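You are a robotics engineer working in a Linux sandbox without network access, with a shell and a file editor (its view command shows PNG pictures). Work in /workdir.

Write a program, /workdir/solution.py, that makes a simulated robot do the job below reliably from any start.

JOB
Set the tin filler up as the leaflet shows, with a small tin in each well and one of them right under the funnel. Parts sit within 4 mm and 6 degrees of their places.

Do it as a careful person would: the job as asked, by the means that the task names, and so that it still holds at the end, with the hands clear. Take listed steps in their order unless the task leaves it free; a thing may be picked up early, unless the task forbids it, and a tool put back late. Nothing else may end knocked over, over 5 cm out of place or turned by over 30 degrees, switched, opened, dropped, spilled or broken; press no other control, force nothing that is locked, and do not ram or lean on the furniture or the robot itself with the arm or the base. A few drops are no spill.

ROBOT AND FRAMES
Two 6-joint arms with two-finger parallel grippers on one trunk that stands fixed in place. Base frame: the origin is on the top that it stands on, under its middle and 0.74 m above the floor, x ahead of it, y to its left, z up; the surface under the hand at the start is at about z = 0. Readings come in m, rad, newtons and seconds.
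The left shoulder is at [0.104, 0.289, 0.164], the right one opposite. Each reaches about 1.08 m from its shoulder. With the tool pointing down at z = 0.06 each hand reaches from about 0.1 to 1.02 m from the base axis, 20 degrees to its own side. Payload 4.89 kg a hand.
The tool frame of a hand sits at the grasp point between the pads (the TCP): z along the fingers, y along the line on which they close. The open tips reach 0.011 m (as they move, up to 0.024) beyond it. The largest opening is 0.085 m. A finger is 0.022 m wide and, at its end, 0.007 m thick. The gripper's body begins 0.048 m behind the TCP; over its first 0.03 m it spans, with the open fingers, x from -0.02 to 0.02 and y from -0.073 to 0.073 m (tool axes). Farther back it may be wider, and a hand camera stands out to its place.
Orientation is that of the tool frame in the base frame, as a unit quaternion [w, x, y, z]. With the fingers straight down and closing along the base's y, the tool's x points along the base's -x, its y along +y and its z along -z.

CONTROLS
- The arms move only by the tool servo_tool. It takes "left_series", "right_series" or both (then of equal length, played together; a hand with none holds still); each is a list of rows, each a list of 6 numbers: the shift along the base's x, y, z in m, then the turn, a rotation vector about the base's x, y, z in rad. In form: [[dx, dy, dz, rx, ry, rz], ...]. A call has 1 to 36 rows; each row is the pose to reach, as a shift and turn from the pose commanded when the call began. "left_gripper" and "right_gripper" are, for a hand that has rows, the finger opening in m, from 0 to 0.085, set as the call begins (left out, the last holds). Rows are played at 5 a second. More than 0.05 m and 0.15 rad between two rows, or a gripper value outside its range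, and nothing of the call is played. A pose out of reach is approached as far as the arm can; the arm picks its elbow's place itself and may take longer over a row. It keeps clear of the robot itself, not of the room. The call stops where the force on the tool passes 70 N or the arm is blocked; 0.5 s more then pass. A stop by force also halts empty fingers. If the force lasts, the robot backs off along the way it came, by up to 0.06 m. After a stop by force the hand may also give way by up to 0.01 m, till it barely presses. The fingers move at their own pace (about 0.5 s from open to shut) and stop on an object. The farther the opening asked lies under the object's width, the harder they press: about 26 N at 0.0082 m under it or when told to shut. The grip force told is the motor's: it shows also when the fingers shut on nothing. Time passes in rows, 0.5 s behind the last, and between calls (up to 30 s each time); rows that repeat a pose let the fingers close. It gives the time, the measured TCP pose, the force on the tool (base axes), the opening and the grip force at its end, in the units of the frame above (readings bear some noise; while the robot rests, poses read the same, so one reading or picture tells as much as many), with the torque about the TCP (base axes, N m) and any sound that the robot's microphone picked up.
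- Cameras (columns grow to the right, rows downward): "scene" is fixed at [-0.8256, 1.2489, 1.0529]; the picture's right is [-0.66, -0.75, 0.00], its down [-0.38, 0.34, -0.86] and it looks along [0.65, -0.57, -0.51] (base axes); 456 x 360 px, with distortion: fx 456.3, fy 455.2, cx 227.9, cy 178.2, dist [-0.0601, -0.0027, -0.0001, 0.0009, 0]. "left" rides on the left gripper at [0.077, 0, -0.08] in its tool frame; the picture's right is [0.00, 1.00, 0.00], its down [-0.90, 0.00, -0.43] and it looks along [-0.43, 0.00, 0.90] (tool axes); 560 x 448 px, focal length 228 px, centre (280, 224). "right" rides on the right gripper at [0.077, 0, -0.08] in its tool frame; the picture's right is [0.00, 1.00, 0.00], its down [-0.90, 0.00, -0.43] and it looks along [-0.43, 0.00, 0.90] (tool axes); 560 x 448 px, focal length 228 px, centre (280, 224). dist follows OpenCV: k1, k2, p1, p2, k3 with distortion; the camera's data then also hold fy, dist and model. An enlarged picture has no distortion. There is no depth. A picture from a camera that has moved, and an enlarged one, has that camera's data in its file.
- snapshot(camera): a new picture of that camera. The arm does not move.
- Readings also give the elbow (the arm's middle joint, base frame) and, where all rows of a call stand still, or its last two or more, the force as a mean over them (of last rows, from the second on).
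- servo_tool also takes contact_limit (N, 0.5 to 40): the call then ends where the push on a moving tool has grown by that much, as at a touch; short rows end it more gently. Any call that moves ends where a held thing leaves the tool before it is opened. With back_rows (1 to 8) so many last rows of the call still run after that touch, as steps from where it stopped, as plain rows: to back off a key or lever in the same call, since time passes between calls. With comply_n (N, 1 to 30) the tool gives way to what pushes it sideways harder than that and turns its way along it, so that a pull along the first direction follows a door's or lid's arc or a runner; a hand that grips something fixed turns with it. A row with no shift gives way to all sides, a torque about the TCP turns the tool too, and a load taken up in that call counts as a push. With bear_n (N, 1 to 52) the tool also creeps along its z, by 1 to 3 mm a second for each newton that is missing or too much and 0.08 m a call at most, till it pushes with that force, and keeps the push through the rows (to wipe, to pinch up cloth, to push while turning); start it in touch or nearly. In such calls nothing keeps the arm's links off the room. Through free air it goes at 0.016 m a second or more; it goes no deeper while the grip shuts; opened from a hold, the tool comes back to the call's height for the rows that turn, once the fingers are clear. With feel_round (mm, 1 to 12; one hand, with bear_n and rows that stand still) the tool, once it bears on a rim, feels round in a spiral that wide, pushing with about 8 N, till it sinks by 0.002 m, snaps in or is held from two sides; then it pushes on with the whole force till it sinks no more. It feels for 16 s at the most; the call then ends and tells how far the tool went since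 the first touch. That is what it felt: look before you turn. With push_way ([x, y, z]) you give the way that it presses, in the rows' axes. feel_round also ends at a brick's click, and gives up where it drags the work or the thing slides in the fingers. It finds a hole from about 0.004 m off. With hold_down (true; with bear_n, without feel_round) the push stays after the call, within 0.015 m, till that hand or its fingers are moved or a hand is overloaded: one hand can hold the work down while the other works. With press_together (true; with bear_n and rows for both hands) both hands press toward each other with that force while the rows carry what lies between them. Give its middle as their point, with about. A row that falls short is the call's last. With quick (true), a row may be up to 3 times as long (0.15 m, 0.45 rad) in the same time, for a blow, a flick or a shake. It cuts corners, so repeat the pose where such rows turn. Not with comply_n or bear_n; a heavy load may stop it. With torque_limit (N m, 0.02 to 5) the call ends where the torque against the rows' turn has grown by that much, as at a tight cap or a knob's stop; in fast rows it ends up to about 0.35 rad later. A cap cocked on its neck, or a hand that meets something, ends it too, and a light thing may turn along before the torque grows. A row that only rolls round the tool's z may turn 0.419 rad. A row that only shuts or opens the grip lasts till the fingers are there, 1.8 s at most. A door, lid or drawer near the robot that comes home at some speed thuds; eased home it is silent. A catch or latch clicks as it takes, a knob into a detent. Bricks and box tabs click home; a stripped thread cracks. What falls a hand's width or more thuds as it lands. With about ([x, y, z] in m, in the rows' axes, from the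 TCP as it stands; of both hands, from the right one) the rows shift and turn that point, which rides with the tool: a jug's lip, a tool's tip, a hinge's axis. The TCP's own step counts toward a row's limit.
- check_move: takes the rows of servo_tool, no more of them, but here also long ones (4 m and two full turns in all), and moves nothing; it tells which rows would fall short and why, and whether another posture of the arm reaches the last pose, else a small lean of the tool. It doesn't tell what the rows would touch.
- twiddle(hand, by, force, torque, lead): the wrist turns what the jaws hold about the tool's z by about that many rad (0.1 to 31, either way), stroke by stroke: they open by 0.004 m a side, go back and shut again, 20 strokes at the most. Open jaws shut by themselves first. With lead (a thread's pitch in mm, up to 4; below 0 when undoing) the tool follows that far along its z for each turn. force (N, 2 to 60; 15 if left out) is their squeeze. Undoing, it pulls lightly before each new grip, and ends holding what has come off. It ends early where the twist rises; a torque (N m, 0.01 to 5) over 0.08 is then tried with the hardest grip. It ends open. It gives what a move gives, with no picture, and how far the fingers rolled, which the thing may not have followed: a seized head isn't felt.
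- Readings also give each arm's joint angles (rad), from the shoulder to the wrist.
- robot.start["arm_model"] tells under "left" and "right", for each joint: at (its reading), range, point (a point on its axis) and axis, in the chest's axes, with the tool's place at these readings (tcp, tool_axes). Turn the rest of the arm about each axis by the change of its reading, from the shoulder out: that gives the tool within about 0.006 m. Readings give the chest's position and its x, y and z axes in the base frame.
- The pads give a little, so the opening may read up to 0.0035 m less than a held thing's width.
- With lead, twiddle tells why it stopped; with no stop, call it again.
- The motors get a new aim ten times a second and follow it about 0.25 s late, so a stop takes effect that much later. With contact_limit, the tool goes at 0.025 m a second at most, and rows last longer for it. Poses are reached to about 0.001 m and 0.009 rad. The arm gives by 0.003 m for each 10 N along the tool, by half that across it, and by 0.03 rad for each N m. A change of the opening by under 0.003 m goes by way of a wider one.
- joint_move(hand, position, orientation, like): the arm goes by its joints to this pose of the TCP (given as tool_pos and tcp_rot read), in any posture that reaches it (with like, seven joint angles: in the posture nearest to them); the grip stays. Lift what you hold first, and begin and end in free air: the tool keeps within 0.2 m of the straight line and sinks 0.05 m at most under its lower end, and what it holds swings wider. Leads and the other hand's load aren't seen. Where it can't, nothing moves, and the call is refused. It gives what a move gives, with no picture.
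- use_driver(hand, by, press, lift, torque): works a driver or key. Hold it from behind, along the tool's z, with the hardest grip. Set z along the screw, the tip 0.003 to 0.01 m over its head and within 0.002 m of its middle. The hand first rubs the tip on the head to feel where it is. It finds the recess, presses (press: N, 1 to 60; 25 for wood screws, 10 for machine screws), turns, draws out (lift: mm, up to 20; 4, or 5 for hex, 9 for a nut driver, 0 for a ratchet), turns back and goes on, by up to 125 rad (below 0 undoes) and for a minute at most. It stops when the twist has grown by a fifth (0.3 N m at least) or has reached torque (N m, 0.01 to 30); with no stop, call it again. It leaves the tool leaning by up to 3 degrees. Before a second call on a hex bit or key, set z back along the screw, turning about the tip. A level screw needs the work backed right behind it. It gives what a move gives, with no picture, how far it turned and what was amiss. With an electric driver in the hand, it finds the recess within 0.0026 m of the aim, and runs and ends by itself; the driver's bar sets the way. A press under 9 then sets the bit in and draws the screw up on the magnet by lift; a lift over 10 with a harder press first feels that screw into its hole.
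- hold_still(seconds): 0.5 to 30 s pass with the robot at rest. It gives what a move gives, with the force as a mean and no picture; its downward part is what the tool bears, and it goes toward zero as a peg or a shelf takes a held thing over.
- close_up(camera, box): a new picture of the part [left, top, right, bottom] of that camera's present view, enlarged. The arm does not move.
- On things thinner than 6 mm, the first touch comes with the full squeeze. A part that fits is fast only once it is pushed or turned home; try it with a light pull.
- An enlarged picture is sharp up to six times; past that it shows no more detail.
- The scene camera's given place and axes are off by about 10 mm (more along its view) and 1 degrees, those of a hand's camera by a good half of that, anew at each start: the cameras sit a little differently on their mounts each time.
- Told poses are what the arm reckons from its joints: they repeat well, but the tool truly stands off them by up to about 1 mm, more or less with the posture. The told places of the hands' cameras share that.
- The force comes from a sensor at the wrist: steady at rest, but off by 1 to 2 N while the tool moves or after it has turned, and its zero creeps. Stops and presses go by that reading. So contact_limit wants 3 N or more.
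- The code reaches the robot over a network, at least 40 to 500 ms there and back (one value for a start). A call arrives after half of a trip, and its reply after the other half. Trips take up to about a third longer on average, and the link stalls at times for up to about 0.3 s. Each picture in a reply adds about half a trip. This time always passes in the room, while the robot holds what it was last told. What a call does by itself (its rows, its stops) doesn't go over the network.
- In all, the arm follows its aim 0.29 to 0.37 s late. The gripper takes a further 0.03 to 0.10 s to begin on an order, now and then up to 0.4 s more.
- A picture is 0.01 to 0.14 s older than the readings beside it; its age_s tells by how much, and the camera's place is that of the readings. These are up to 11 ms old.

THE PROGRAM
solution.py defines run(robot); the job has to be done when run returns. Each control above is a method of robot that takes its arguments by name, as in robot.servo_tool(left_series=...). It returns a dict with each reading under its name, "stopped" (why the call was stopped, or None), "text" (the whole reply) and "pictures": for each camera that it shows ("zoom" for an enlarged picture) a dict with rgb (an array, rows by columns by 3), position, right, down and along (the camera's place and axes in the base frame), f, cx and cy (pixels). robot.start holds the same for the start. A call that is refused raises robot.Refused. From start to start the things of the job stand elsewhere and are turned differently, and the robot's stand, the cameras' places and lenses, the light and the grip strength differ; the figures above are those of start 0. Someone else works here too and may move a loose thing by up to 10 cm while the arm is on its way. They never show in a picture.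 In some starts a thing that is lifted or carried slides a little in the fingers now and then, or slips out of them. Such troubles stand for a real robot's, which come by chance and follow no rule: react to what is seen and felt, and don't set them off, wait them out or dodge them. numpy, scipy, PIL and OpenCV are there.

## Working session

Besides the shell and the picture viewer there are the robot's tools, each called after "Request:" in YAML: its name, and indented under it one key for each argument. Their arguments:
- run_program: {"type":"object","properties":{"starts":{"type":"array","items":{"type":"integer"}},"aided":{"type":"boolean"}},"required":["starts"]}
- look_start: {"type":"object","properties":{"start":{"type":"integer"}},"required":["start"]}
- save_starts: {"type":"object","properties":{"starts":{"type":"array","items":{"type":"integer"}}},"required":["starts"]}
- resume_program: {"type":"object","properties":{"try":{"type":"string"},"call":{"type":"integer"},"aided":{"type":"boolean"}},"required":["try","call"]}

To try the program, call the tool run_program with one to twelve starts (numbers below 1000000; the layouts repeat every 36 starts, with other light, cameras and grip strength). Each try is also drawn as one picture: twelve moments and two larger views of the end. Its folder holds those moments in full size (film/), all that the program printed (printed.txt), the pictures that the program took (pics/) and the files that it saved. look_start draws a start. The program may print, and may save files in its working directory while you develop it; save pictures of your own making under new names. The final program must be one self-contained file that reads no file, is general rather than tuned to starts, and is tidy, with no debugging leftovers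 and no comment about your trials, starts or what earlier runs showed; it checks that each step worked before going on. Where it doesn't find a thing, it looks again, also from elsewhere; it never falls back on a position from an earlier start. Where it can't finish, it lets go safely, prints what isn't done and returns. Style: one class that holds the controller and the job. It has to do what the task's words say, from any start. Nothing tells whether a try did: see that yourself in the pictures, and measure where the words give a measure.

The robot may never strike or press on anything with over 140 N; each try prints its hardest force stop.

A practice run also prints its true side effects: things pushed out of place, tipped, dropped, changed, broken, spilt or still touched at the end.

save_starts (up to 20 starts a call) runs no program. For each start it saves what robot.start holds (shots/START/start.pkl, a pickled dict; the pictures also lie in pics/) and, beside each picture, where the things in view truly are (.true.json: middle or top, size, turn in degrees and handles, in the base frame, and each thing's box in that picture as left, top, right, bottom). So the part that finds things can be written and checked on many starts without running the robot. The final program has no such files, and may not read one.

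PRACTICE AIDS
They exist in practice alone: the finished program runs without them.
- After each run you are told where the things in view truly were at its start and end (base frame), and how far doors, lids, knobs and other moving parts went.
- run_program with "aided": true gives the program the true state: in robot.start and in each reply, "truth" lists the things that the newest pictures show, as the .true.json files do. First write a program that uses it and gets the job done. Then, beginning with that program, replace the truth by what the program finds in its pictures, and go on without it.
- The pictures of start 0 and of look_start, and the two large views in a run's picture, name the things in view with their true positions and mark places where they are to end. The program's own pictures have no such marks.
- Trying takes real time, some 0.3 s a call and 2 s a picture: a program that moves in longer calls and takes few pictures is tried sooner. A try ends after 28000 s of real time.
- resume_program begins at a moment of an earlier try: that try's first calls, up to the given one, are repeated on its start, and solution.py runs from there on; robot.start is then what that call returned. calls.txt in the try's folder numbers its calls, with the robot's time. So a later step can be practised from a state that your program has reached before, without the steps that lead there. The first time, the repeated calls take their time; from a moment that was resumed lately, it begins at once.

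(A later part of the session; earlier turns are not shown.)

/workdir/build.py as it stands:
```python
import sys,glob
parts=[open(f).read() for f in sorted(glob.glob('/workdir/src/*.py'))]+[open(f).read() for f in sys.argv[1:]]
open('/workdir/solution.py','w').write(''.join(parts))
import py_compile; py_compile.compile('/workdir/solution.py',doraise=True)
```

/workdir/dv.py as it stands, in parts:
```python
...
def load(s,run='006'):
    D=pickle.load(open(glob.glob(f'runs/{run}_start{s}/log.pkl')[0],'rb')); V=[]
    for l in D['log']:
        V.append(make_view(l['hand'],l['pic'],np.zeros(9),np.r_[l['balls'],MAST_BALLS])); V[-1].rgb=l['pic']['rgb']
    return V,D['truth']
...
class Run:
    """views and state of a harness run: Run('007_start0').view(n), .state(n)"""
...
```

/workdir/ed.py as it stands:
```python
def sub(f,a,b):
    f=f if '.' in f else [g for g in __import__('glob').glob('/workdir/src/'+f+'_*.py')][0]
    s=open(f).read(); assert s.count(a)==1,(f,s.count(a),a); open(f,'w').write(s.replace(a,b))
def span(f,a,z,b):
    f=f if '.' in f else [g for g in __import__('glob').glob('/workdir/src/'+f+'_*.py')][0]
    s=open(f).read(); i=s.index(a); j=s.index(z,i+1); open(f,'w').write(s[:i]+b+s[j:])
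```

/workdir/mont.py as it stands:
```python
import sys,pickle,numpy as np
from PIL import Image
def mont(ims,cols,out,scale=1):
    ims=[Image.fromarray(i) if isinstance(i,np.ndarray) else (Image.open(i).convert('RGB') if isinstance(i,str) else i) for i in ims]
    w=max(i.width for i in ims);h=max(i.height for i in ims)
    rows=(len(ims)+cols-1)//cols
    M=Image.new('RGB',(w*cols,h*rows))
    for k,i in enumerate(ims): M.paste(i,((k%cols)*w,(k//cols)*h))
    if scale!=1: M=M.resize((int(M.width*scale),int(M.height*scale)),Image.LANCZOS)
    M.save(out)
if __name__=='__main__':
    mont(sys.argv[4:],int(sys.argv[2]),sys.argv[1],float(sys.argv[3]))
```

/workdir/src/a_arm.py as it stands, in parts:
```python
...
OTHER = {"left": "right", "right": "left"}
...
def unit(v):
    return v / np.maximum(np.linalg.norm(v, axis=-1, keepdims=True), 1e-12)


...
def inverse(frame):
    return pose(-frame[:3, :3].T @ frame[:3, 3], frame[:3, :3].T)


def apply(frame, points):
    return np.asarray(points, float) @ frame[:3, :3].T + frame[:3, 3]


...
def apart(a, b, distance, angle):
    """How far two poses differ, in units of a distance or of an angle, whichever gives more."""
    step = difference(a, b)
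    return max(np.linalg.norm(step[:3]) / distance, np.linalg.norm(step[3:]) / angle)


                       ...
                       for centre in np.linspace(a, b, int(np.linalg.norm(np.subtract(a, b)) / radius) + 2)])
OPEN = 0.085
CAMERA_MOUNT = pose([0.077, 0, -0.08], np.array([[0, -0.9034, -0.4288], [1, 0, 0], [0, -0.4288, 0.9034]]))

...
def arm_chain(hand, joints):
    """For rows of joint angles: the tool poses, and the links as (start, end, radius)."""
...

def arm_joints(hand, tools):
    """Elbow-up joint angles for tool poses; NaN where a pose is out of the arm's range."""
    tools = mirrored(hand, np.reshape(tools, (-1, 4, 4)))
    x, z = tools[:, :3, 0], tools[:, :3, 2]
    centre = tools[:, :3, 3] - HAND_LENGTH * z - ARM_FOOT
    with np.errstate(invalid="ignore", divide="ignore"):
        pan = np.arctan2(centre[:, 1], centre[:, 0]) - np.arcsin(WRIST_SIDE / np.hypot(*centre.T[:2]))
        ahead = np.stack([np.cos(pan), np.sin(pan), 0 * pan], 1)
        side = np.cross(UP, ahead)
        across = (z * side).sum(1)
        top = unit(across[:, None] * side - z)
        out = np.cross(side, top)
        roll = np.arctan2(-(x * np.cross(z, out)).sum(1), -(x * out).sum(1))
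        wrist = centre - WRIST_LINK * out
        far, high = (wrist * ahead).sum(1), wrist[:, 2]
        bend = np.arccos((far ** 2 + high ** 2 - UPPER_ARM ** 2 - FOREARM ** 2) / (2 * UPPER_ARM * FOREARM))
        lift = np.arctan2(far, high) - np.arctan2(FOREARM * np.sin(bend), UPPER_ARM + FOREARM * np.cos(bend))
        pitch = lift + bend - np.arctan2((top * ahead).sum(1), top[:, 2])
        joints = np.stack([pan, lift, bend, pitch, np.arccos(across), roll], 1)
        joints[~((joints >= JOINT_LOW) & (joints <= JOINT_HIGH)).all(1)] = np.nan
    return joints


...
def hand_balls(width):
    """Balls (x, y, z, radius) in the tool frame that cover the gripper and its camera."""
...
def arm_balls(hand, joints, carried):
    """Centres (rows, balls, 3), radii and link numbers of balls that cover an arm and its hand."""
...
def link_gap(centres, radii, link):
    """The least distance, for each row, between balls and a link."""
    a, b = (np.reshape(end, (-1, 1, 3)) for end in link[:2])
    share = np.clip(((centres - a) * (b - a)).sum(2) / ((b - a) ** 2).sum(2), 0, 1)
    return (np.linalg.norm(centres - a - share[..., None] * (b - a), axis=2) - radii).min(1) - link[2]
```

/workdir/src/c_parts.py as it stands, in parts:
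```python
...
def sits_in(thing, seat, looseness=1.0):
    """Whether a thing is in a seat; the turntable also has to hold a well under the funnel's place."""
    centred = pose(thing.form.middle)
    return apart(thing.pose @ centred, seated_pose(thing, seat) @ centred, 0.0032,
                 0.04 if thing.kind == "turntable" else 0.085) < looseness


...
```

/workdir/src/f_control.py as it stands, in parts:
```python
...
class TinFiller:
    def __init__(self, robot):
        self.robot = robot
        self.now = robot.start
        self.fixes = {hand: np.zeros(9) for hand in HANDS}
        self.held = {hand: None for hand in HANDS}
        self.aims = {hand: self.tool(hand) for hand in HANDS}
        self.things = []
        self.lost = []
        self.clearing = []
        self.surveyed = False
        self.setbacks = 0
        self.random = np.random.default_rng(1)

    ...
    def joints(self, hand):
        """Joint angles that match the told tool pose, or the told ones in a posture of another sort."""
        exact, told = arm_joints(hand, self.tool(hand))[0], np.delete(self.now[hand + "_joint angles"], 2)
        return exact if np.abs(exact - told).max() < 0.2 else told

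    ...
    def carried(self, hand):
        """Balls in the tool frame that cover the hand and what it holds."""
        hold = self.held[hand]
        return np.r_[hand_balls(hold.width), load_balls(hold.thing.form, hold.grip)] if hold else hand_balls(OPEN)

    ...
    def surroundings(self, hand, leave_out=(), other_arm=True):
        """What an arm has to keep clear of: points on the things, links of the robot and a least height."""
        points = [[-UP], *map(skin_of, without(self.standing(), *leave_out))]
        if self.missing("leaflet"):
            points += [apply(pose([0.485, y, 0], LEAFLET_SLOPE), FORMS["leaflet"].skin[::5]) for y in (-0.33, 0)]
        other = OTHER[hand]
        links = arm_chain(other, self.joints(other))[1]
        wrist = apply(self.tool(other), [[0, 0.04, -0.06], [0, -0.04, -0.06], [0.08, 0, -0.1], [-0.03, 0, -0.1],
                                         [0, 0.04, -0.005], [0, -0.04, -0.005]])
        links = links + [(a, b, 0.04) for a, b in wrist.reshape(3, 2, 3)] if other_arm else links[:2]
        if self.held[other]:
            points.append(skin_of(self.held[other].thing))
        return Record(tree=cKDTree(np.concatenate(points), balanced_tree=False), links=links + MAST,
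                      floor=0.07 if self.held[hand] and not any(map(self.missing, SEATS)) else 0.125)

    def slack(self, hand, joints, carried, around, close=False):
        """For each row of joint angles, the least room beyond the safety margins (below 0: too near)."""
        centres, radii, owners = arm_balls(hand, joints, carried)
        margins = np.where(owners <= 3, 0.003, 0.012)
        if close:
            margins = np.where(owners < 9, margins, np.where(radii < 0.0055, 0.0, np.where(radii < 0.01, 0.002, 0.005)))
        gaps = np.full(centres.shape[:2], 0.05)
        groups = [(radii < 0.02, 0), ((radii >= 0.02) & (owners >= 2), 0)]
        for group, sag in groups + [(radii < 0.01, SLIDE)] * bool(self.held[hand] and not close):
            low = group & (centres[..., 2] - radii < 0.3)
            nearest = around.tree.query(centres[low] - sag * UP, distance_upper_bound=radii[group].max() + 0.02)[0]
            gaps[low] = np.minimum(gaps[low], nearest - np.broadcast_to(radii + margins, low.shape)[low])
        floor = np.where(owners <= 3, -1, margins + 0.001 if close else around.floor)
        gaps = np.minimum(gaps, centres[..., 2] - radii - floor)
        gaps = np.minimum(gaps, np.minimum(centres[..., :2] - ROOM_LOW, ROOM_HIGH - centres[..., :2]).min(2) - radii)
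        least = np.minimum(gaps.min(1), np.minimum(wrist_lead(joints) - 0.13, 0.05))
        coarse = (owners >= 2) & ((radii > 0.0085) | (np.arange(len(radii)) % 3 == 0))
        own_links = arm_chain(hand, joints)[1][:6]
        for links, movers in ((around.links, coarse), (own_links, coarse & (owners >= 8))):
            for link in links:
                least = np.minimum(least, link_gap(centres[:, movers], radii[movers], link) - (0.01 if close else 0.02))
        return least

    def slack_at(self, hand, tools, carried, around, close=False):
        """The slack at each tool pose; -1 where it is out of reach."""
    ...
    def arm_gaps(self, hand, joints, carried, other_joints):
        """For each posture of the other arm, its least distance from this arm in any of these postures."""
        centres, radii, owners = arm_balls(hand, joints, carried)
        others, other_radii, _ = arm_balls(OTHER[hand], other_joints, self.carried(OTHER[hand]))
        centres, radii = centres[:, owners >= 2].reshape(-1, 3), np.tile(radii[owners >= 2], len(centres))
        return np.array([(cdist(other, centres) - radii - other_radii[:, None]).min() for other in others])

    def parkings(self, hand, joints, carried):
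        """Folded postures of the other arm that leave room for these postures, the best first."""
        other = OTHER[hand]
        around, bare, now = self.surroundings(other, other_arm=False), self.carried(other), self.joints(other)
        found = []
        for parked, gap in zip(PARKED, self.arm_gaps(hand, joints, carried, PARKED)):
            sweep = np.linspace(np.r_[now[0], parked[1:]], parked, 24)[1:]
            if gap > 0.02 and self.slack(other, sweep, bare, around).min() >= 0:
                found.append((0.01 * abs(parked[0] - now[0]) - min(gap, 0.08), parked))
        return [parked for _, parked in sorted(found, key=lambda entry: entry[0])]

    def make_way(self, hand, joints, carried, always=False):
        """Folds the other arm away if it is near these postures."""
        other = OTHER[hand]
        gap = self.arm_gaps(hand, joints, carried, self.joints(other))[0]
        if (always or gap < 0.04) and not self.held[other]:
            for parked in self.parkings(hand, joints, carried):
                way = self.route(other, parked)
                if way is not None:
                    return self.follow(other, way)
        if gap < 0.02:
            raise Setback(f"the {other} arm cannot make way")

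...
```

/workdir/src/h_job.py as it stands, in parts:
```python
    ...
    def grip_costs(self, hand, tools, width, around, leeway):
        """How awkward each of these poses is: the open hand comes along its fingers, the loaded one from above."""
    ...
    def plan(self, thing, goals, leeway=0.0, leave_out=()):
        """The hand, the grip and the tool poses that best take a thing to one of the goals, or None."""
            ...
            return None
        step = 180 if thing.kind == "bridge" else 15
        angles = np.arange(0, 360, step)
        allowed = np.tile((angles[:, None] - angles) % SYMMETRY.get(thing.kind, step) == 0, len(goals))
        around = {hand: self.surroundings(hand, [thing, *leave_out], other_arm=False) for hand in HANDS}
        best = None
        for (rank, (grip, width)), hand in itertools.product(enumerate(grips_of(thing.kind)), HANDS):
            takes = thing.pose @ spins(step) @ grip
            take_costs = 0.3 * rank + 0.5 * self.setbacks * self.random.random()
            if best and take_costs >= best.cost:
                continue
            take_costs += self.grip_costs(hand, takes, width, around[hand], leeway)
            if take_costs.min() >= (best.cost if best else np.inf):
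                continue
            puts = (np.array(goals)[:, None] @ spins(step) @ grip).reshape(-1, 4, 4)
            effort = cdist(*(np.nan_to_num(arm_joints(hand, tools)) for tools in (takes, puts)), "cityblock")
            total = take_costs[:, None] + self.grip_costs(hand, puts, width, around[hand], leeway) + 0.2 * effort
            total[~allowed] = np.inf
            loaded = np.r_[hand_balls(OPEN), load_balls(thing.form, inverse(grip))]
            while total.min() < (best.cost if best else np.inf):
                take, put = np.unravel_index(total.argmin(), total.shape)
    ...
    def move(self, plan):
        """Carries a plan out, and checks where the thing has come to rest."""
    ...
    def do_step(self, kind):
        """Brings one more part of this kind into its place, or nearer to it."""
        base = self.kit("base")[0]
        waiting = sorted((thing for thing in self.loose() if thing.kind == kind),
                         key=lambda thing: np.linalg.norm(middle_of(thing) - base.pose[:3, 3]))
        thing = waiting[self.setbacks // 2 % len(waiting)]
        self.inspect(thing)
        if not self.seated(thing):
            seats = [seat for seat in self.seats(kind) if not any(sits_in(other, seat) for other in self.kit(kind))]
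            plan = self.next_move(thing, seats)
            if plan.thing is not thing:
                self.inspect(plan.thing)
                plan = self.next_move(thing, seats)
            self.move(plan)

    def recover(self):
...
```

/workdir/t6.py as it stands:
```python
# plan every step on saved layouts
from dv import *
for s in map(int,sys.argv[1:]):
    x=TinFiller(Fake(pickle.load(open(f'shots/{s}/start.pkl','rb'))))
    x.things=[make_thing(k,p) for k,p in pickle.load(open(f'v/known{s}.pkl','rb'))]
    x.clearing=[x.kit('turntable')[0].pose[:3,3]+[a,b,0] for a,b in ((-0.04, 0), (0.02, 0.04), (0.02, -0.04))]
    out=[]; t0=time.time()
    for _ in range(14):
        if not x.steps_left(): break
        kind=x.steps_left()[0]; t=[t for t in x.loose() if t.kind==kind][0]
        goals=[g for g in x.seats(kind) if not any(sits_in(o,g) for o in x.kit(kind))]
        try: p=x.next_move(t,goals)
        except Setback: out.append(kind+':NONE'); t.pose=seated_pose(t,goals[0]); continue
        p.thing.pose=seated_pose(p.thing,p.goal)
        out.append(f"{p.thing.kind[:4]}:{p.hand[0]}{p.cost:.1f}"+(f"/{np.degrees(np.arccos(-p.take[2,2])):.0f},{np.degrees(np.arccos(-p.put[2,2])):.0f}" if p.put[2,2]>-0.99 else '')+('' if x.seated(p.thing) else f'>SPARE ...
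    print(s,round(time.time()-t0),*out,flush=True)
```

Request:
resume_program:
  try: "011_start4"
  call: 24
  aided: true

```text
start 4: the program ran to its end; ended at 130 s after 337 calls; force stops 0; side effects: none; picture: runs/014_start4/film.png
truly, at the start (base frame, m): filler base middle [0.33, 0.08, 0.018], turned -94.0 degrees; turntable middle [0.425, -0.223, 0.028], turned 165.0 degrees; small tin middle [0.125, -0.061, 0.01], turned -54.0 degrees; small tin middle [0.07, -0.21, 0.01], turned 3.0 degrees; small tin middle [0.273, -0.267, 0.015], turned -90.0 degrees; filler post middle [0.27, 0.382, 0.056], turned -85.0 degrees; filler post middle [0.275, 0.322, 0.056], turned -85.0 degrees; funnel bridge middle [0.372, 0.477, 0.023], turned 5.0 degrees; dropping funnel middle [0.472, 0.366, 0.06], turned -85.0 degrees; plunger middle [0.036, 0.137, 0.029], turned -147.0 degrees; filler leaflet middle [0.64, -0.105, 0.133], turned -90.0 degrees; grey parts tray middle [0.378, 0.407, 0.045], turned -85.0 degrees; pink sock middle [0.615, 0.308, 0.016], its own corners (two of the hem, then the upper outer ends) [[0.684, 0.298, 0.01], [0.577, 0.288, 0.049], [0.658, 0.307, 0.002], [0.659, 0.252, 0.009]], the middle of its top edge [0.611, 0.352, 0.001], 40% lying open; cream muslin middle [0.33, 0.604, 0.017], its own corners [[0.439, 0.57, 0.001], [0.339, 0.588, 0.001], [0.252, 0.687, 0.002], [0.359, 0.556, 0.051]], 24% lying open; pink sock middle [0.547, 0.601, 0.011], its own corners (two of the hem, then the upper outer ends) [[0.469, 0.563, 0.003], [0.573, 0.598, 0.019], [0.566, 0.584, 0.002], [0.55, 0.603, 0.001]], the middle of its top edge [0.549, 0.682, 0.005], 45% lying open; black parts tray middle [0.365, -0.195, 0.006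], turned -90.0 degrees
truly, at the end (base frame, m): filler base middle [0.33, 0.08, 0.018], turned -94.0 degrees; turntable middle [0.425, -0.223, 0.028], turned 165.0 degrees; small tin middle [0.125, -0.061, 0.01], turned -54.0 degrees; small tin middle [0.07, -0.21, 0.01], turned 3.0 degrees; small tin middle [0.273, -0.267, 0.015], turned -90.0 degrees; filler post middle [0.27, 0.382, 0.056], turned -85.0 degrees; filler post middle [0.275, 0.322, 0.056], turned -85.0 degrees; funnel bridge middle [0.372, 0.477, 0.023], turned 5.0 degrees; dropping funnel middle [0.472, 0.366, 0.06], turned -85.0 degrees; plunger middle [0.036, 0.137, 0.029], turned -147.0 degrees; black parts tray middle [0.365, -0.195, 0.006], turned -90.0 degrees; filler leaflet middle [0.64, -0.105, 0.133], turned -90.0 degrees; pink sock middle [0.615, 0.308, 0.016], its own corners (two of the hem, then the upper outer ends) [[0.684, 0.298, 0.01], [0.577, 0.288, 0.049], [0.658, 0.307, 0.002], [0.659, 0.252, 0.009]], the middle of its top edge [0.611, 0.352, 0.001], 40% lying open; grey parts tray middle [0.378, 0.407, 0.045], turned -85.0 degrees
```

```bash
cd /workdir && python3 - <<'E'
import pickle,numpy as np,collections
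D=pickle.load(open('runs/014_start4/cm.pkl','rb'))
S=collections.defaultdict(list)
for d in D: S[(d['N'][d['k']][1],d['N'][d['k']][0],d['why'][-14:])].append(round((d['G'][d['k']]+d['G'][d['k']-1])*500))
for k in sorted(S): v=sorted(S[k]); print(k,len(v),v if len(v)<8 else np.percentile(v,[0,25,50,75,90,100]).round())
E
```

```text
('oth10', 5, ' the other arm') 1 [-5]
('oth10', 6, ' the other arm') 1 [-12]
('oth10', 7, ' the other arm') 2 [-13, -12]
('oth10', 8, ' the other arm') 2 [-16, -14]
('oth10', 8, 'ok') 1 [-16]
('oth10', 9, ' the other arm') 2 [-13, -10]
('oth10', 9, 'ok') 23 [-23. -19. -17. -15. -13. -13.]
('oth11', 6, 'ok') 1 [-13]
('oth11', 7, ' the other arm') 1 [-4]
('oth11', 7, 'ok') 1 [-16]
('oth11', 8, ' the other arm') 1 [-7]
('oth11', 8, 'ok') 1 [-17]
('oth11', 9, ' the other arm') 1 [-16]
('oth11', 9, 'ok') 23 [-24. -18. -17. -16. -15. -14.]
('oth12', 9, "e robot's body") 1 [0]
('oth12', 9, 'ok') 1 [-14]
('oth13', 9, "e robot's body") 3 [-13, -8, 0]
('oth14', 4, ' the other arm') 1 [84]
('oth14', 7, "e robot's body") 2 [-16, -8]
('oth14', 8, "e robot's body") 5 [-23, -17, -14, -8, 14]
('oth14', 8, 'ok') 6 [-18, -18, -16, -14, -13, -10]
('oth14', 9, ' the other arm') 2 [13, 45]
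('oth14', 9, "e robot's body") 5 [-19, -14, -12, -7, 30]
('oth14', 9, 'ok') 18 [-22. -18. -16. -15. -11. -10.]
('oth15', 8, 'ok') 1 [-17]
('oth15', 9, 'ok') 1 [-10]
('oth2', 9, ' the other arm') 2 [0, 25]
('oth3', 7, ' the other arm') 1 [24]
('oth3', 8, ' the other arm') 9 [-10.  -7.  -4.  23.  29.  31.]
('oth3', 9, ' the other arm') 23 [-17.  -1.  11.  24.  36.  51.]
('oth4', 7, ' the other arm') 2 [30, 34]
('oth4', 8, ' the other arm') 4 [23, 24, 28, 37]
('oth4', 9, ' the other arm') 11 [ 1. 22. 24. 26. 28. 36.]
('oth8', 6, ' the other arm') 2 [-8, -7]
('oth8', 7, ' the other arm') 23 [-11.  -8.  -7.  -3.   0.   6.]
('oth8', 8, ' the other arm') 18 [-13. -10.  -8.  -7.  -5.  -2.]
('oth8', 9, ' the other arm') 36 [-22. -14. -10.  -6.  -4.  15.]
('oth8', 9, 'ok') 6 [-23, -20, -16, -15, -14, -13]
('oth9', 7, ' the other arm') 10 [-13.  -9.  -8.  -5.  -3.  -2.]
('oth9', 8, ' the other arm') 12 [-14. -12. -10.  -8.  -7.  -6.]
('oth9', 9, ' the other arm') 3 [-13, -13, -9]
('oth9', 9, 'ok') 29 [-21. -17. -15. -15. -14. -13.]
('own0', 9, "e robot's body") 2 [13, 25]
('own1', 9, "e robot's body") 5 [15, 15, 16, 18, 21]
('own2', 9, "e robot's body") 24 [ 6. 14. 18. 21. 23. 52.]
('own3', 9, "e robot's body") 1 [17]
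```

```bash
cd /workdir && cat > t13.py <<'E'
from dv import *
D=pickle.load(open('runs/014_start4/cm.pkl','rb'))
rows=[]
for d in D:
    k=d['k']; name=d['N'][k][1]
    if d['why']=='ok' or (d['G'][k]+d['G'][k-1])<0.016 and name not in('oth2','oth3','oth4'): continue
    J=(d['J'][k]+d['J'][k-1])/2; c,r,o=arm_balls('left',J,hand_balls(OPEN)); c=c[0]
    own='body' in d['why']; h,q=('left',J) if own else ('right',d['other'])
    L=arm_chain(h,q)[1]; sel=o>=(8 if own else 2)
    G=np.array([[link_gap(c[None,[i]],r[[i]],l)[0] if sel[i] else 9 for i in range(len(r))] for l in L[:5]]); li,i=np.unravel_index(G.argmin(),G.shape)
    foot=L[2][0][0]-0.04*unit(L[2][1]-L[2][0])[0]; side=unit(L[2][1]-L[2][0])[0]; up=unit(L[3][1]-L[3][0])[0]; p=c[i]-foot
    loc=apply(inverse(arm_chain('left',J)[0][0]),c[i])
    rows.append((own,li,round(p@up*1000),round(p@side*1000),round(p@np.cross(side,up)*1000),round(r[i]*1000),'gap',round(G.min()*1000),*(loc*1000).round().astype(int)))
for r in sorted(rows)[::2]: print(*r,end=' | ')
print(); print([r for r in rows if r[7]>38])
E
python3 t13.py | sed 's/np.int64//g; s/False/O/g; s/True/S/g'
```

```text
O 2 -18 178 73 18 gap -1 88 10 -93 | O 3 82 218 30 17 gap 17 -47 -12 -89 | O 3 128 230 5 44 gap -4 0 0 -262 | O 3 147 224 -3 44 gap -10 0 0 -236 | O 3 171 197 56 17 gap 12 -47 -12 -89 | O 3 192 147 90 18 gap 21 88 10 -93 | O 3 192 213 43 44 gap -9 0 0 -262 | O 3 194 194 -35 18 gap -4 88 -10 -93 | O 3 212 130 71 8 gap 11 7 -68 -39 | O 3 217 193 -7 18 gap -15 88 -10 -93 | O 3 224 141 89 8 gap 29 7 68 -39 | O 3 242 227 -33 17 gap 26 -47 12 -108 | O 3 251 202 -61 44 gap -8 0 0 -262 | O 3 253 169 45 8 gap -6 7 68 -39 | O 3 258 235 80 44 gap 29 0 0 -262 | O 3 305 256 -9 44 gap 23 0 0 -262 | O 3 309 201 12 8 gap 5 -7 -68 -39 | O 3 332 223 45 8 gap 36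 7 -68 -39 | O 3 348 240 -30 12 gap 42 0 -62 -87 | O 4 392 223 -76 17 gap 30 -47 -12 -108 | O 4 394 239 50 17 gap 26 -47 -12 -108 | O 4 398 263 79 42 gap 34 110 -49 -242 | O 4 402 254 -19 8 gap 36 7 -68 -39 | O 4 412 285 -18 44 gap 28 0 0 -183 | O 4 414 282 34 42 gap 30 59 -41 -242 | O 4 433 248 -28 18 gap 19 88 -10 -93 | O 4 439 246 -10 8 gap 24 -7 -68 -39 | O 4 468 236 14 8 gap 24 7 -68 -39 | S 0 -106 3 -119 4 gap 26 7 -47 7 | S 0 -19 2 -189 4 gap 98 -7 -47 7 | S 1 21 36 -86 4 gap 17 7 -47 7 | S 1 33 39 -84 4 gap 15 0 -46 7 | S 2 -58 175 -62 4 gap 21 7 -47 7 | S 2 -52 109 -71 4 gap 23 7 46 7 | S 2 -26 115 -79 4 gap 18 7 46 7 | S 2 -23 98 -75 4 gap 13 7 -46 7 | S 2 -6 159 -80 4 gap 15 7 -46 7 | S 2 -6 183 -81 8 gap 16 7 68 -39 | S 2 6 55 -79 4 gap 14 -7 -46 7 | S 2 17 136 -82 4 gap 18 -7 -46 7 | S 2 23 118 -83 4 gap 20 7 46 7 | S 2 31 188 -72 4 gap 19 7 -47 7 | S 2 33 122 -81 4 gap 22 -7 46 7 | S 2 43 194 -251 4 gap 192 -7 -46 7 | 
[(O, (3), 221, 237, -59, 12, 'gap', 51, (0), (62), (-87)), (O, (3), 348, 240, -30, 12, 'gap', 42, (0), (-62), (-87)), (O, (3), 201, 222, -130, 8, 'gap', 95, (-7), (68), (-39)), (O, (3), 163, 336, 31, 42, 'gap', 107, (-55), (-106), (-242)), (S, (0), -19, 2, -189, 4, 'gap', 98, (-7), (-47), (7)), (S, (2), -52, 236, -71, 4, 'gap', 52, (-7), (-47), (7)), (S, (2), 43, 194, -251, 4, 'gap', 192, (-7), (-46), (7)), (O, (4), 496, 186, 466, 42, 'gap', 371, (85), (-85), (-242))]
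```

```bash
cd /workdir && python3 - <<'E'
from ed import *
sub('a','''OPEN = 0.085
''','''BERTH = np.array([0, 0, 0.008, 0.03, 0.03, 0, 0, 0, 0, 0])  # the extra room that the robot itself leaves round its links
OPEN = 0.085
''')
sub('a','''def arm_joints(hand, tools):''','''def wide_links(hand, joints):
    return [(a, b, radius + berth) for (a, b, radius), berth in zip(arm_chain(hand, joints)[1], BERTH)]


def arm_joints(hand, tools):''')
sub('f','links = arm_chain(other, self.joints(other))[1]','links = wide_links(other, self.joints(other))')
span('f','        own_links = arm_chain','        return least\n\n    def slack_at','''        for links, movers, margin in ((around.links, coarse, 0.02), (wide_links(hand, joints)[:6], coarse & (owners >= 8), 0.027)):
            for link in links:
                gap = link_gap(centres[:, movers], (radii + BERTH[owners])[movers], link)
                least = np.minimum(least, gap - margin + 0.01 * close)
''')
span('f','        others, other_radii, _ = arm_balls','    def parkings','''        others, other_radii, other_owners = arm_balls(OTHER[hand], other_joints, self.carried(OTHER[hand]))
        radii, other_radii = radii + BERTH[owners], other_radii + BERTH[other_owners]
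        centres, radii = centres[:, owners >= 2].reshape(-1, 3), np.tile(radii[owners >= 2], len(centres))
        return np.array([(cdist(other, centres) - radii - other_radii[:, None]).min() for other in others])

''')
sub('f','''        self.lost = []
''','''        self.lost = []
        self.mishaps = []
''')
sub('h','''            take_costs = 0.3 * rank + 0.5 * self.setbacks * self.random.random()
            if best and take_costs >= best.cost:
                continue
            take_costs += self.grip_costs(hand, takes, width, around[hand], leeway)
''','''            if best and 0.3 * rank >= best.cost:
                break
            failures = [sum(old.hand == hand and apart(take, old.take, 0.01, 0.2) < 1 for old in self.mishaps) for take in takes]
            take_costs = (0.3 * rank + np.take([0, 1, np.inf], failures, mode="clip")
                          + self.grip_costs(hand, takes, width, around[hand], leeway))
''')
sub('h','''            self.move(plan)
''','''            self.mishaps.append(plan)
            self.move(plan)
            if sits_in(plan.thing, plan.goal):
                self.mishaps.pop()
''')
E
cat > t14.py <<'E'
# save the kit as found in harness runs, for t6
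from dv import *
for d in sorted(glob.glob('runs/0[01]*_start*')+glob.glob('runs/0[2-9]*_start*')):
    if d<'runs/009' or not os.path.exists(d+'/log.pkl'): continue
    R=Run(d[5:]); s=int(d.split('start')[1])%36
    n=next((n for n in sorted(R.V) if len(R.V[n]['things'])>=13),None)
    if n: pickle.dump(R.V[n]['things'],open(f'v/known{s}.pkl','wb')); print(s,end=' ')
E
python3 t14.py; (python3 t6.py 11 0 1 2 3 4 5 7 8 > /tmp/a.txt & python3 t6.py 9 10 13 14 15 20 21 24 26; wait; cat /tmp/a.txt)
```

```text
0 10 15 26 7 8 0 1 10 2 3 4 11 13 14 4 5 9 9 32 turn:r0.5 tin:l0.6 tin:l0.7 tin:l2.6 post:r0.7 post:r1.1 brid:l3.2 funn:l0.5 plun:r4.0/0,18>SPARE72 plun:r1.8/12,60
10 32 turn:r0.7 tin:l0.4 tin:l0.4 tin:l0.7/45,45>SPARE0 tin:r0.7 funn:l2.3/34,45>SPARE0 post:l1.4/45,45 post:r1.0 brid:l0.4 funn:l0.2 plun:r2.1/31,60
13 23 turn:r0.7 tin:l0.1 tin:l0.7 tin:l0.7 post:l1.5/46,45 post:r1.3/45,45 brid:l1.4 funn:l0.2 plun:l3.9/53,45
14 33 turn:r0.5 tin:l0.7 tin:l1.1 tin:r0.6/45,45>SPARE0 tin:r0.2 post:r0.8 post:r1.2 brid:l1.6 funn:r1.2/28,45 plun:l0.7/47,45
15 20 turn:r0.5 tin:l0.2 tin:l0.3 tin:l0.8 post:l1.3/45,45 post:l1.2/45,45 brid:l1.4 funn:l1.9/23,45 plun:l0.5
20 22 turn:r0.5 tin:l0.2 tin:l1.0 tin:r0.5 post:l1.3/46,45 post:l0.9/45,45 brid:l1.4 funn:l0.3 plun:l1.1/27,45
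21 35 turn:r0.6 tin:l0.1 tin:l1.0 tin:l1.4 post:l1.3/45,45 post:l1.2/45,45 brid:l1.2 funn:l0.2 plun:r7.1/33,18>SPARE72 plun:r1.7/27,45
24 42 turn:r0.6 tin:r0.7/45,45>SPARE0 tin:r0.9 tin:l0.7 tin:r0.5/45,45>SPARE0 tin:r0.9 post:r0.8 post:r1.1 brid:l2.1 funn:l0.7/27,45 plun:l6.3/33,75
26 29 turn:r0.5 tin:l0.4 tin:l1.3 tin:r1.4/45,45>SPARE0 tin:r0.7 post:r1.0 post:r0.8 brid:l4.5! funn:l0.5 plun:l1.7/31,45
11 26 turn:r0.6 tin:l0.3 tin:l0.7 tin:l1.2 funn:l1.3/27,45>SPARE0 post:l0.8/45,45 post:l1.4/47,45 brid:l3.4/26,30 funn:l0.2 plun:l12.1/0,90!
0 27 turn:r0.4 tin:l0.4 tin:l0.3 tin:l1.1 post:l0.9/44,45 post:l1.1/47,45 brid:l1.4 plun:l8.6/34,90>SPARE0 funn:r3.5/21,75 plun:l0.5/45,45
1 22 turn:r0.7 tin:l0.1 tin:l0.8 tin:l0.8 post:l1.3/45,45 post:l1.3/45,45 brid:l1.5 funn:l0.2 plun:l2.1/45,45
2 31 turn:r0.5 tin:l0.1 tin:l0.5 tin:r0.8/45,45>SPARE0 tin:r0.7 post:l1.3/44,45 post:r1.0 brid:r2.0 funn:l0.3 plun:l10.7/15,90!
3 32 turn:r0.5 tin:l0.5 tin:r0.6/45,45>SPARE0 tin:r0.2 tin:r1.4/45,45>SPARE0 tin:r0.9 post:r0.7/45,45 post:r1.2 brid:l1.3 funn:l0.3 plun:l2.2/46,45
4 21 turn:r0.6 tin:l0.1 tin:l0.6 tin:l1.2 post:l1.3/45,45 post:l1.2/44,45 brid:l1.4 funn:l0.2 plun:r2.5/30,60
5 28 turn:r0.7 tin:l0.4 tin:l0.8 tin:l1.0 post:l1.3/45,45 post:r1.2/45,45 brid:l1.1 funn:l0.2 plun:r3.4/16,75
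7 42 turn:r1.1/30,30 tin:l0.6 tin:r0.8/46,45>SPARE0 tin:l1.5 tin:r1.2/48,45>SPARE0 tin:l1.5 post:r0.8 post:r0.9 brid:r1.5 funn:l0.4 plun:l0.5
8 21 turn:r0.8 tin:l0.8 tin:l0.4 tin:l1.2 post:l1.3/43,45 post:r1.0 brid:l1.9 funn:l0.3 plun:l2.3/48,45
```

```bash
cd /workdir && python3 - <<'E'
from ed import *
sub('f','if gap > 0.02 and self.slack(other','if gap > 0.01 and self.slack(other')
sub('f','''        if gap < 0.02:
''','''        if gap < 0.01:
''')
sub('f','if (always or gap < 0.04)','if (always or gap < 0.035)')
E
python3 build.py dev_tail.py; (python3 t6.py 2 3 7 > /tmp/a.txt & python3 t6.py 10 14 24 ; wait; cat /tmp/a.txt)
```

```text
10 33 turn:r0.7 tin:l0.4 tin:l0.4 tin:l0.7/45,45>SPARE0 tin:r0.7 funn:l2.3/34,45>SPARE0 post:l1.4/45,45 post:r1.0 brid:l0.4 funn:l0.2 plun:r2.1/31,60
14 34 turn:r0.5 tin:l0.7 tin:l1.1 tin:r0.6/45,45>SPARE0 tin:r0.2 post:r0.8 post:r1.2 brid:l1.6 funn:r1.2/28,45 plun:l0.7/47,45
24 44 turn:r0.6 tin:r0.7/45,45>SPARE0 tin:r0.9 tin:l0.7 tin:r0.5/45,45>SPARE0 tin:r0.9 post:r0.8 post:r1.1 brid:l2.1 funn:l0.7/27,45 plun:l6.3/33,75
2 34 turn:r0.5 tin:l0.1 tin:l0.5 tin:r0.8/45,45>SPARE0 tin:r0.7 post:l1.3/44,45 post:r1.0 brid:r2.0 funn:l0.3 plun:l10.7/15,90!
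3 35 turn:r0.5 tin:l0.5 tin:r0.6/45,45>SPARE0 tin:r0.2 tin:l1.1/45,45>SPARE0 tin:r0.9 post:r0.7/45,45 post:r1.2 brid:l1.3 funn:l0.3 plun:l2.2/46,45
7 43 turn:r1.1/30,30 tin:l0.6 tin:r0.8/46,45>SPARE0 tin:l1.5 tin:r1.2/48,45>SPARE0 tin:l1.5 post:r0.8 post:r0.9 brid:r1.5 funn:l0.4 plun:l0.5
```

Request:
run_program:
  starts: [11,16,17,18,19,21]
  aided: true

```text
start 11: the program ran to its end; ended at 1300 s after 504 calls; force stops 0; side effects: none; picture: runs/015_start11/film.png
truly, at the start (base frame, m): filler base middle [0.336, 0.085, 0.018], turned -85.0 degrees; turntable middle [0.415, -0.195, 0.028], turned -65.0 degrees; small tin middle [0.139, -0.14, 0.01], turned -45.0 degrees; small tin middle [0.273, -0.195, 0.015], turned -90.0 degrees; small tin middle [0.273, -0.267, 0.015], turned -90.0 degrees; filler post middle [0.247, 0.38, 0.056], turned -89.0 degrees; filler post middle [0.248, 0.32, 0.056], turned -89.0 degrees; funnel bridge middle [0.251, 0.461, 0.021], turned -9.0 degrees; dropping funnel middle [0.401, 0.254, 0.03], turned 175.0 degrees; plunger middle [0.309, 0.314, 0.034], turned -137.0 degrees; filler leaflet middle [0.64, -0.105, 0.133], turned -90.0 degrees; pink sock middle [0.615, 0.308, 0.016], its own corners (two of the hem, then the upper outer ends) [[0.684, 0.298, 0.01], [0.577, 0.288, 0.049], [0.658, 0.307, 0.002], [0.659, 0.252, 0.009]], the middle of its top edge [0.611, 0.352, 0.001], 40% lying open; black parts tray middle [0.365, -0.195, 0.006], turned -90.0 degrees; pink sock middle [0.547, 0.601, 0.011], its own corners (two of the hem, then the upper outer ends) [[0.469, 0.563, 0.003], [0.573, 0.598, 0.019], [0.566, 0.584, 0.002], [0.55, 0.603, 0.001]], the middle of its top edge [0.549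, 0.682, 0.005], 45% lying open; grey parts tray middle [0.357, 0.397, 0.045], turned -89.0 degrees; cream muslin middle [0.33, 0.604, 0.017], its own corners [[0.439, 0.57, 0.001], [0.339, 0.588, 0.001], [0.252, 0.687, 0.002], [0.359, 0.556, 0.051]], 24% lying open
truly, at the end (base frame, m): filler base middle [0.336, 0.085, 0.018], turned -85.0 degrees; turntable middle [0.319, 0.084, 0.037], turned -85.0 degrees; small tin middle [0.369, 0.088, 0.028], turned -141.0 degrees; small tin middle [0.297, 0.039, 0.028], turned -70.0 degrees; small tin middle [0.291, 0.125, 0.028], turned -56.0 degrees; filler post middle [0.377, -0.017, 0.065], turned -173.0 degrees; filler post middle [0.359, 0.192, 0.065], turned -108.0 degrees; funnel bridge middle [0.368, 0.087, 0.104], turned -85.0 degrees; dropping funnel middle [0.368, 0.087, 0.105], turned 14.0 degrees; plunger middle [0.369, 0.087, 0.132], turned -21.0 degrees
Setback: a tin has been moved
Setback: a turntable has been moved
The tin filler is set up.
calls 504 pics 214 t 1300 cpu 369

start 16: the program ran to its end; ended at 816 s after 365 calls; force stops 0; side effects: none; picture: runs/015_start16/film.png
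truly, at the start (base frame, m): filler base middle [0.407, 0.008, 0.018], turned -92.0 degrees; turntable middle [0.424, -0.275, 0.028], turned -164.0 degrees; small tin middle [0.266, -0.277, 0.015], turned 134.0 degrees; funnel bridge middle [0.377, 0.373, 0.023], turned 0.0 degrees; dropping funnel middle [0.391, 0.171, 0.034], turned -35.0 degrees; plunger middle [0.164, 0.278, 0.029], turned -120.0 degrees; filler leaflet middle [0.64, -0.205, 0.133], turned -90.0 degrees; pink sock middle [0.615, 0.208, 0.016], its own corners (two of the hem, then the upper outer ends) [[0.684, 0.198, 0.01], [0.577, 0.188, 0.049], [0.658, 0.207, 0.002], [0.659, 0.152, 0.009]], the middle of its top edge [0.611, 0.252, 0.001], 40% lying open; pink sock middle [0.547, 0.501, 0.011], its own corners (two of the hem, then the upper outer ends) [[0.469, 0.463, 0.003], [0.573, 0.498, 0.019], [0.566, 0.484, 0.002], [0.55, 0.503, 0.001]], the middle of its top edge [0.549, 0.582, 0.005], 45% lying open; black parts tray middle [0.365, -0.295, 0.006], turned -90.0 degrees; door lever middle [0.772, 0.711, 0.281], turned to -0.0 degrees (shut 0.0, open 40.0); grey parts tray middle [0.377, 0.303, 0.045], turned -90.0 degrees
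truly, at the end (base frame, m): filler base middle [0.407, 0.008, 0.018], turned -92.0 degrees; turntable middle [0.39, 0.009, 0.037], turned -92.0 degrees; small tin middle [0.364, -0.033, 0.028], turned 81.0 degrees; small tin middle [0.366, 0.053, 0.028], turned -32.0 degrees; small tin middle [0.44, 0.008, 0.028], turned 162.0 degrees; filler post middle [0.435, -0.098, 0.065], turned -123.0 degrees; filler post middle [0.443, 0.112, 0.065], turned -107.0 degrees; funnel bridge middle [0.44, 0.007, 0.104], turned -92.0 degrees; dropping funnel middle [0.441, 0.007, 0.105], turned 0.0 degrees; plunger middle [0.44, 0.007, 0.132], turned 149.0 degrees
truly, parts that move: door lever turns from 0 (shut) to 40 (open) degrees: -0 at the start, -0 to -0 on the way, -0 at the end
The tin filler is set up.
calls 365 pics 157 t 816 cpu 236

start 17: the program ran to its end; ended at 768 s after 346 calls; force stops 0; side effects: none; picture: runs/015_start17/film.png
truly, at the start (base frame, m): filler base middle [0.362, 0.097, 0.018], turned -93.0 degrees; turntable middle [0.412, -0.206, 0.028], turned -61.0 degrees; small tin middle [0.193, -0.04, 0.01], turned 110.0 degrees; small tin middle [0.27, -0.215, 0.015], turned -86.0 degrees; small tin middle [0.107, -0.277, 0.01], turned -171.0 degrees; filler post middle [0.261, 0.384, 0.056], turned -86.0 degrees; filler post middle [0.265, 0.325, 0.056], turned -86.0 degrees; funnel bridge middle [0.298, 0.47, 0.018], turned -177.0 degrees; dropping funnel middle [0.463, 0.364, 0.06], turned -86.0 degrees; filler leaflet middle [0.644, -0.098, 0.133], turned -91.0 degrees; pink sock middle [0.547, 0.601, 0.011], its own corners (two of the hem, then the upper outer ends) [[0.469, 0.563, 0.003], [0.573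, 0.598, 0.019], [0.566, 0.584, 0.002], [0.55, 0.603, 0.001]], the middle of its top edge [0.549, 0.682, 0.005], 45% lying open; pink sock middle [0.615, 0.308, 0.016], its own corners (two of the hem, then the upper outer ends) [[0.684, 0.298, 0.01], [0.577, 0.288, 0.049], [0.658, 0.307, 0.002], [0.659, 0.252, 0.009]], the middle of its top edge [0.611, 0.352, 0.001], 40% lying open; door lever middle [0.772, 0.811, 0.281], turned to -0.0 degrees (shut 0.0, open 40.0); grey parts tray middle [0.37, 0.407, 0.045], turned -86.0 degrees; black parts tray middle [0.362, -0.209, 0.006], turned -86.0 degrees; cream muslin middle [0.33, 0.604, 0.017], its own corners [[0.439, 0.57, 0.001], [0.339, 0.588, 0.001], [0.252, 0.687, 0.002], [0.359, 0.556, 0.051]], 24% lying open
truly, at the end (base frame, m): filler base middle [0.362, 0.097, 0.018], turned -93.0 degrees; turntable middle [0.345, 0.097, 0.037], turned 27.0 degrees; small tin middle [0.318, 0.056, 0.028], turned 138.0 degrees; small tin middle [0.395, 0.096, 0.028], turned -59.0 degrees; small tin middle [0.322, 0.141, 0.028], turned -99.0 degrees; filler post middle [0.389, -0.01, 0.065], turned -174.0 degrees; filler post middle [0.399, 0.2, 0.065], turned -104.0 degrees; funnel bridge middle [0.394, 0.095, 0.104], turned 87.0 degrees; dropping funnel middle [0.394, 0.095, 0.105], turned -121.0 degrees; plunger middle [0.393, 0.095, 0.132], turned -33.0 degrees
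truly, parts that move: door lever turns from 0 (shut) to 40 (open) degrees: -0 at the start, -0 to -0 on the way, -0 at the end
The tin filler is set up.
calls 346 pics 148 t 768 cpu 191

start 18: the program ran to its end; ended at 771 s after 368 calls; force stops 0; side effects: none; picture: runs/015_start18/film.png
truly, at the start (base frame, m): filler base middle [0.226, 0.095, 0.018], turned -159.0 degrees; turntable middle [0.415, -0.195, 0.028], turned -65.0 degrees; small tin middle [0.273, -0.123, 0.015], turned -90.0 degrees; small tin middle [0.158, -0.127, 0.01], turned -120.0 degrees; small tin middle [0.17, -0.221, 0.01], turned 132.0 degrees; filler post middle [0.255, 0.37, 0.056], turned -90.0 degrees; filler post middle [0.255, 0.31, 0.056], turned -90.0 degrees; funnel bridge middle [0.365, 0.455, 0.023], turned 0.0 degrees; dropping funnel middle [0.506, 0.29, 0.058], turned 10.0 degrees; plunger middle [0.442, 0.097, 0.029], turned 175.0 degrees; filler leaflet middle [0.64, -0.105, 0.133], turned -90.0 degrees; pink sock middle [0.615, 0.308, 0.016], its own corners (two of the hem, then the upper outer ends) [[0.684, 0.298, 0.01], [0.577, 0.288, 0.049], [0.658, 0.307, 0.002], [0.659, 0.252, 0.009]], the middle of its top edge [0.611, 0.352, 0.001], 40% lying open; pink sock middle [0.547, 0.601, 0.011], its own corners (two of the hem, then the upper outer ends) [[0.469, 0.563, 0.003], [0.573, 0.598, 0.019], [0.566, 0.584, 0.002], [0.55, 0.603, 0.001]], the middle of its top edge [0.549, 0.682, 0.005], 45% lying open; grey parts tray middle [0.365, 0.385, 0.045], turned -90.0 degrees; black parts tray middle [0.365, -0.195, 0.006], turned -90.0 degrees; cream muslin middle [0.33, 0.604, 0.017], its own corners [[0.439, 0.57, 0.001],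 [0.339, 0.588, 0.001], [0.252, 0.687, 0.002], [0.359, 0.556, 0.051]], 24% lying open
truly, at the end (base frame, m): filler base middle [0.226, 0.095, 0.018], turned -159.0 degrees; turntable middle [0.22, 0.111, 0.037], turned -39.0 degrees; small tin middle [0.238, 0.065, 0.028], turned -84.0 degrees; small tin middle [0.252, 0.15, 0.028], turned -84.0 degrees; small tin middle [0.171, 0.119, 0.028], turned 153.0 degrees; filler post middle [0.139, 0.028, 0.065], turned -142.0 degrees; filler post middle [0.336, 0.102, 0.065], turned -125.0 degrees; funnel bridge middle [0.237, 0.065, 0.104], turned 21.0 degrees; dropping funnel middle [0.237, 0.065, 0.105], turned -29.0 degrees; plunger middle [0.237, 0.065, 0.132], turned 130.0 degrees
Setback: a tin does not go into its place
The tin filler is set up.
calls 368 pics 153 t 771 cpu 193

start 19: the program ran to its end; ended at 956 s after 395 calls; force stops 0; side effects: none; picture: runs/015_start19/film.png
truly, at the start (base frame, m): filler base middle [0.257, 0.111, 0.018], turned 177.0 degrees; turntable middle [0.415, -0.195, 0.028], turned -65.0 degrees; small tin middle [0.273, -0.123, 0.015], turned -90.0 degrees; small tin middle [0.118, -0.098, 0.01], turned -94.0 degrees; small tin middle [0.086, -0.235, 0.01], turned -86.0 degrees; filler post middle [0.286, 0.381, 0.056], turned -88.0 degrees; filler post middle [0.288, 0.321, 0.056], turned -88.0 degrees; funnel bridge middle [0.293, 0.47, 0.021], turned -164.0 degrees; dropping funnel middle [0.487, 0.354, 0.06], turned -88.0 degrees; plunger middle [0.479, 0.206, 0.029], turned -96.0 degrees; filler leaflet middle [0.64, -0.105, 0.133], turned -90.0 degrees; pink sock middle [0.547, 0.601, 0.011], its own corners (two of the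 hem, then the upper outer ends) [[0.469, 0.563, 0.003], [0.573, 0.598, 0.019], [0.566, 0.584, 0.002], [0.55, 0.603, 0.001]], the middle of its top edge [0.549, 0.682, 0.005], 45% lying open; black parts tray middle [0.365, -0.195, 0.006], turned -90.0 degrees; grey parts tray middle [0.395, 0.4, 0.045], turned -88.0 degrees; cream muslin middle [0.33, 0.604, 0.017], its own corners [[0.439, 0.57, 0.001], [0.339, 0.588, 0.001], [0.252, 0.687, 0.002], [0.359, 0.556, 0.051]], 24% lying open; pink sock middle [0.615, 0.308, 0.016], its own corners (two of the hem, then the upper outer ends) [[0.684, 0.298, 0.01], [0.577, 0.288, 0.049], [0.658, 0.307, 0.002], [0.659, 0.252, 0.009]], the middle of its top edge [0.611, 0.352, 0.001], 40% lying open
truly, at the end (base frame, m): filler base middle [0.257, 0.111, 0.018], turned 177.0 degrees; turntable middle [0.259, 0.129, 0.037], turned -63.0 degrees; small tin middle [0.257, 0.079, 0.028], turned -78.0 degrees; small tin middle [0.303, 0.152, 0.028], turned -51.0 degrees; small tin middle [0.216, 0.156, 0.028], turned -43.0 degrees; filler post middle [0.151, 0.084, 0.065], turned -148.0 degrees; filler post middle [0.36, 0.074, 0.065], turned -122.0 degrees; funnel bridge middle [0.256, 0.078, 0.104], turned 177.0 degrees; dropping funnel middle [0.256, 0.078, 0.105], turned -126.0 degrees; plunger middle [0.256, 0.078, 0.132], turned 137.0 degrees
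truly, parts that move: door lever turns from 0 (shut) to 40 (open) degrees: -0 at the start, -0 to -0 on the way, -0 at the end
Setback: a turntable slipped out of the fingers
Setback: a funnel slipped out of the fingers
The tin filler is set up.
calls 395 pics 167 t 956 cpu 271

start 21: the program ran to its end; ended at 850 s after 371 calls; force stops 0; side effects: none; picture: runs/015_start21/film.png
truly, at the start (base frame, m): filler base middle [0.359, 0.092, 0.018], turned -86.0 degrees; turntable middle [0.415, -0.195, 0.028], turned -65.0 degrees; small tin middle [0.18, 0.008, 0.01], turned -174.0 degrees; filler post middle [0.282, 0.387, 0.056], turned -88.0 degrees; filler post middle [0.284, 0.327, 0.056], turned -88.0 degrees; funnel bridge middle [0.389, 0.476, 0.023], turned 2.0 degrees; dropping funnel middle [0.483, 0.359, 0.06], turned -88.0 degrees; plunger middle [0.175, 0.265, 0.04], turned 53.0 degrees; filler leaflet middle [0.647, -0.104, 0.133], turned -89.0 degrees; grey parts tray middle [0.391, 0.406, 0.045], turned -88.0 degrees; pink sock middle [0.615, 0.308, 0.016], its own corners (two of the hem, then the upper outer ends) [[0.684, 0.298, 0.01], [0.577, 0.288, 0.049], [0.658, 0.307, 0.002], [0.659, 0.252, 0.009]], the middle of its top edge [0.611, 0.352, 0.001], 40% lying open; pink sock middle [0.547, 0.601, 0.011], its own corners (two of the hem, then the upper outer ends) [[0.469, 0.563, 0.003], [0.573, 0.598, 0.019], [0.566, 0.584, 0.002], [0.55, 0.603, 0.001]], the middle of its top edge [0.549, 0.682, 0.005], 45% lying open; cream muslin middle [0.33, 0.604, 0.017], its own corners [[0.439, 0.57, 0.001], [0.339, 0.588, 0.001], [0.252, 0.687, 0.002], [0.359, 0.556, 0.051]], 24% lying open; black parts tray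 middle [0.365, -0.195, 0.006], turned -90.0 degrees
truly, at the end (base frame, m): filler base middle [0.359, 0.092, 0.018], turned -86.0 degrees; turntable middle [0.341, 0.092, 0.037], turned -86.0 degrees; small tin middle [0.321, 0.047, 0.028], turned -155.0 degrees; small tin middle [0.314, 0.133, 0.028], turned 149.0 degrees; small tin middle [0.391, 0.096, 0.028], turned -56.0 degrees; filler post middle [0.399, -0.01, 0.065], turned -169.0 degrees; filler post middle [0.384, 0.2, 0.065], turned -103.0 degrees; funnel bridge middle [0.391, 0.095, 0.104], turned -85.0 degrees; dropping funnel middle [0.391, 0.095, 0.105], turned -121.0 degrees; plunger middle [0.391, 0.094, 0.132], turned -160.0 degrees
Setback: a turntable has been moved
The tin filler is set up.
calls 371 pics 160 t 849 cpu 209
```

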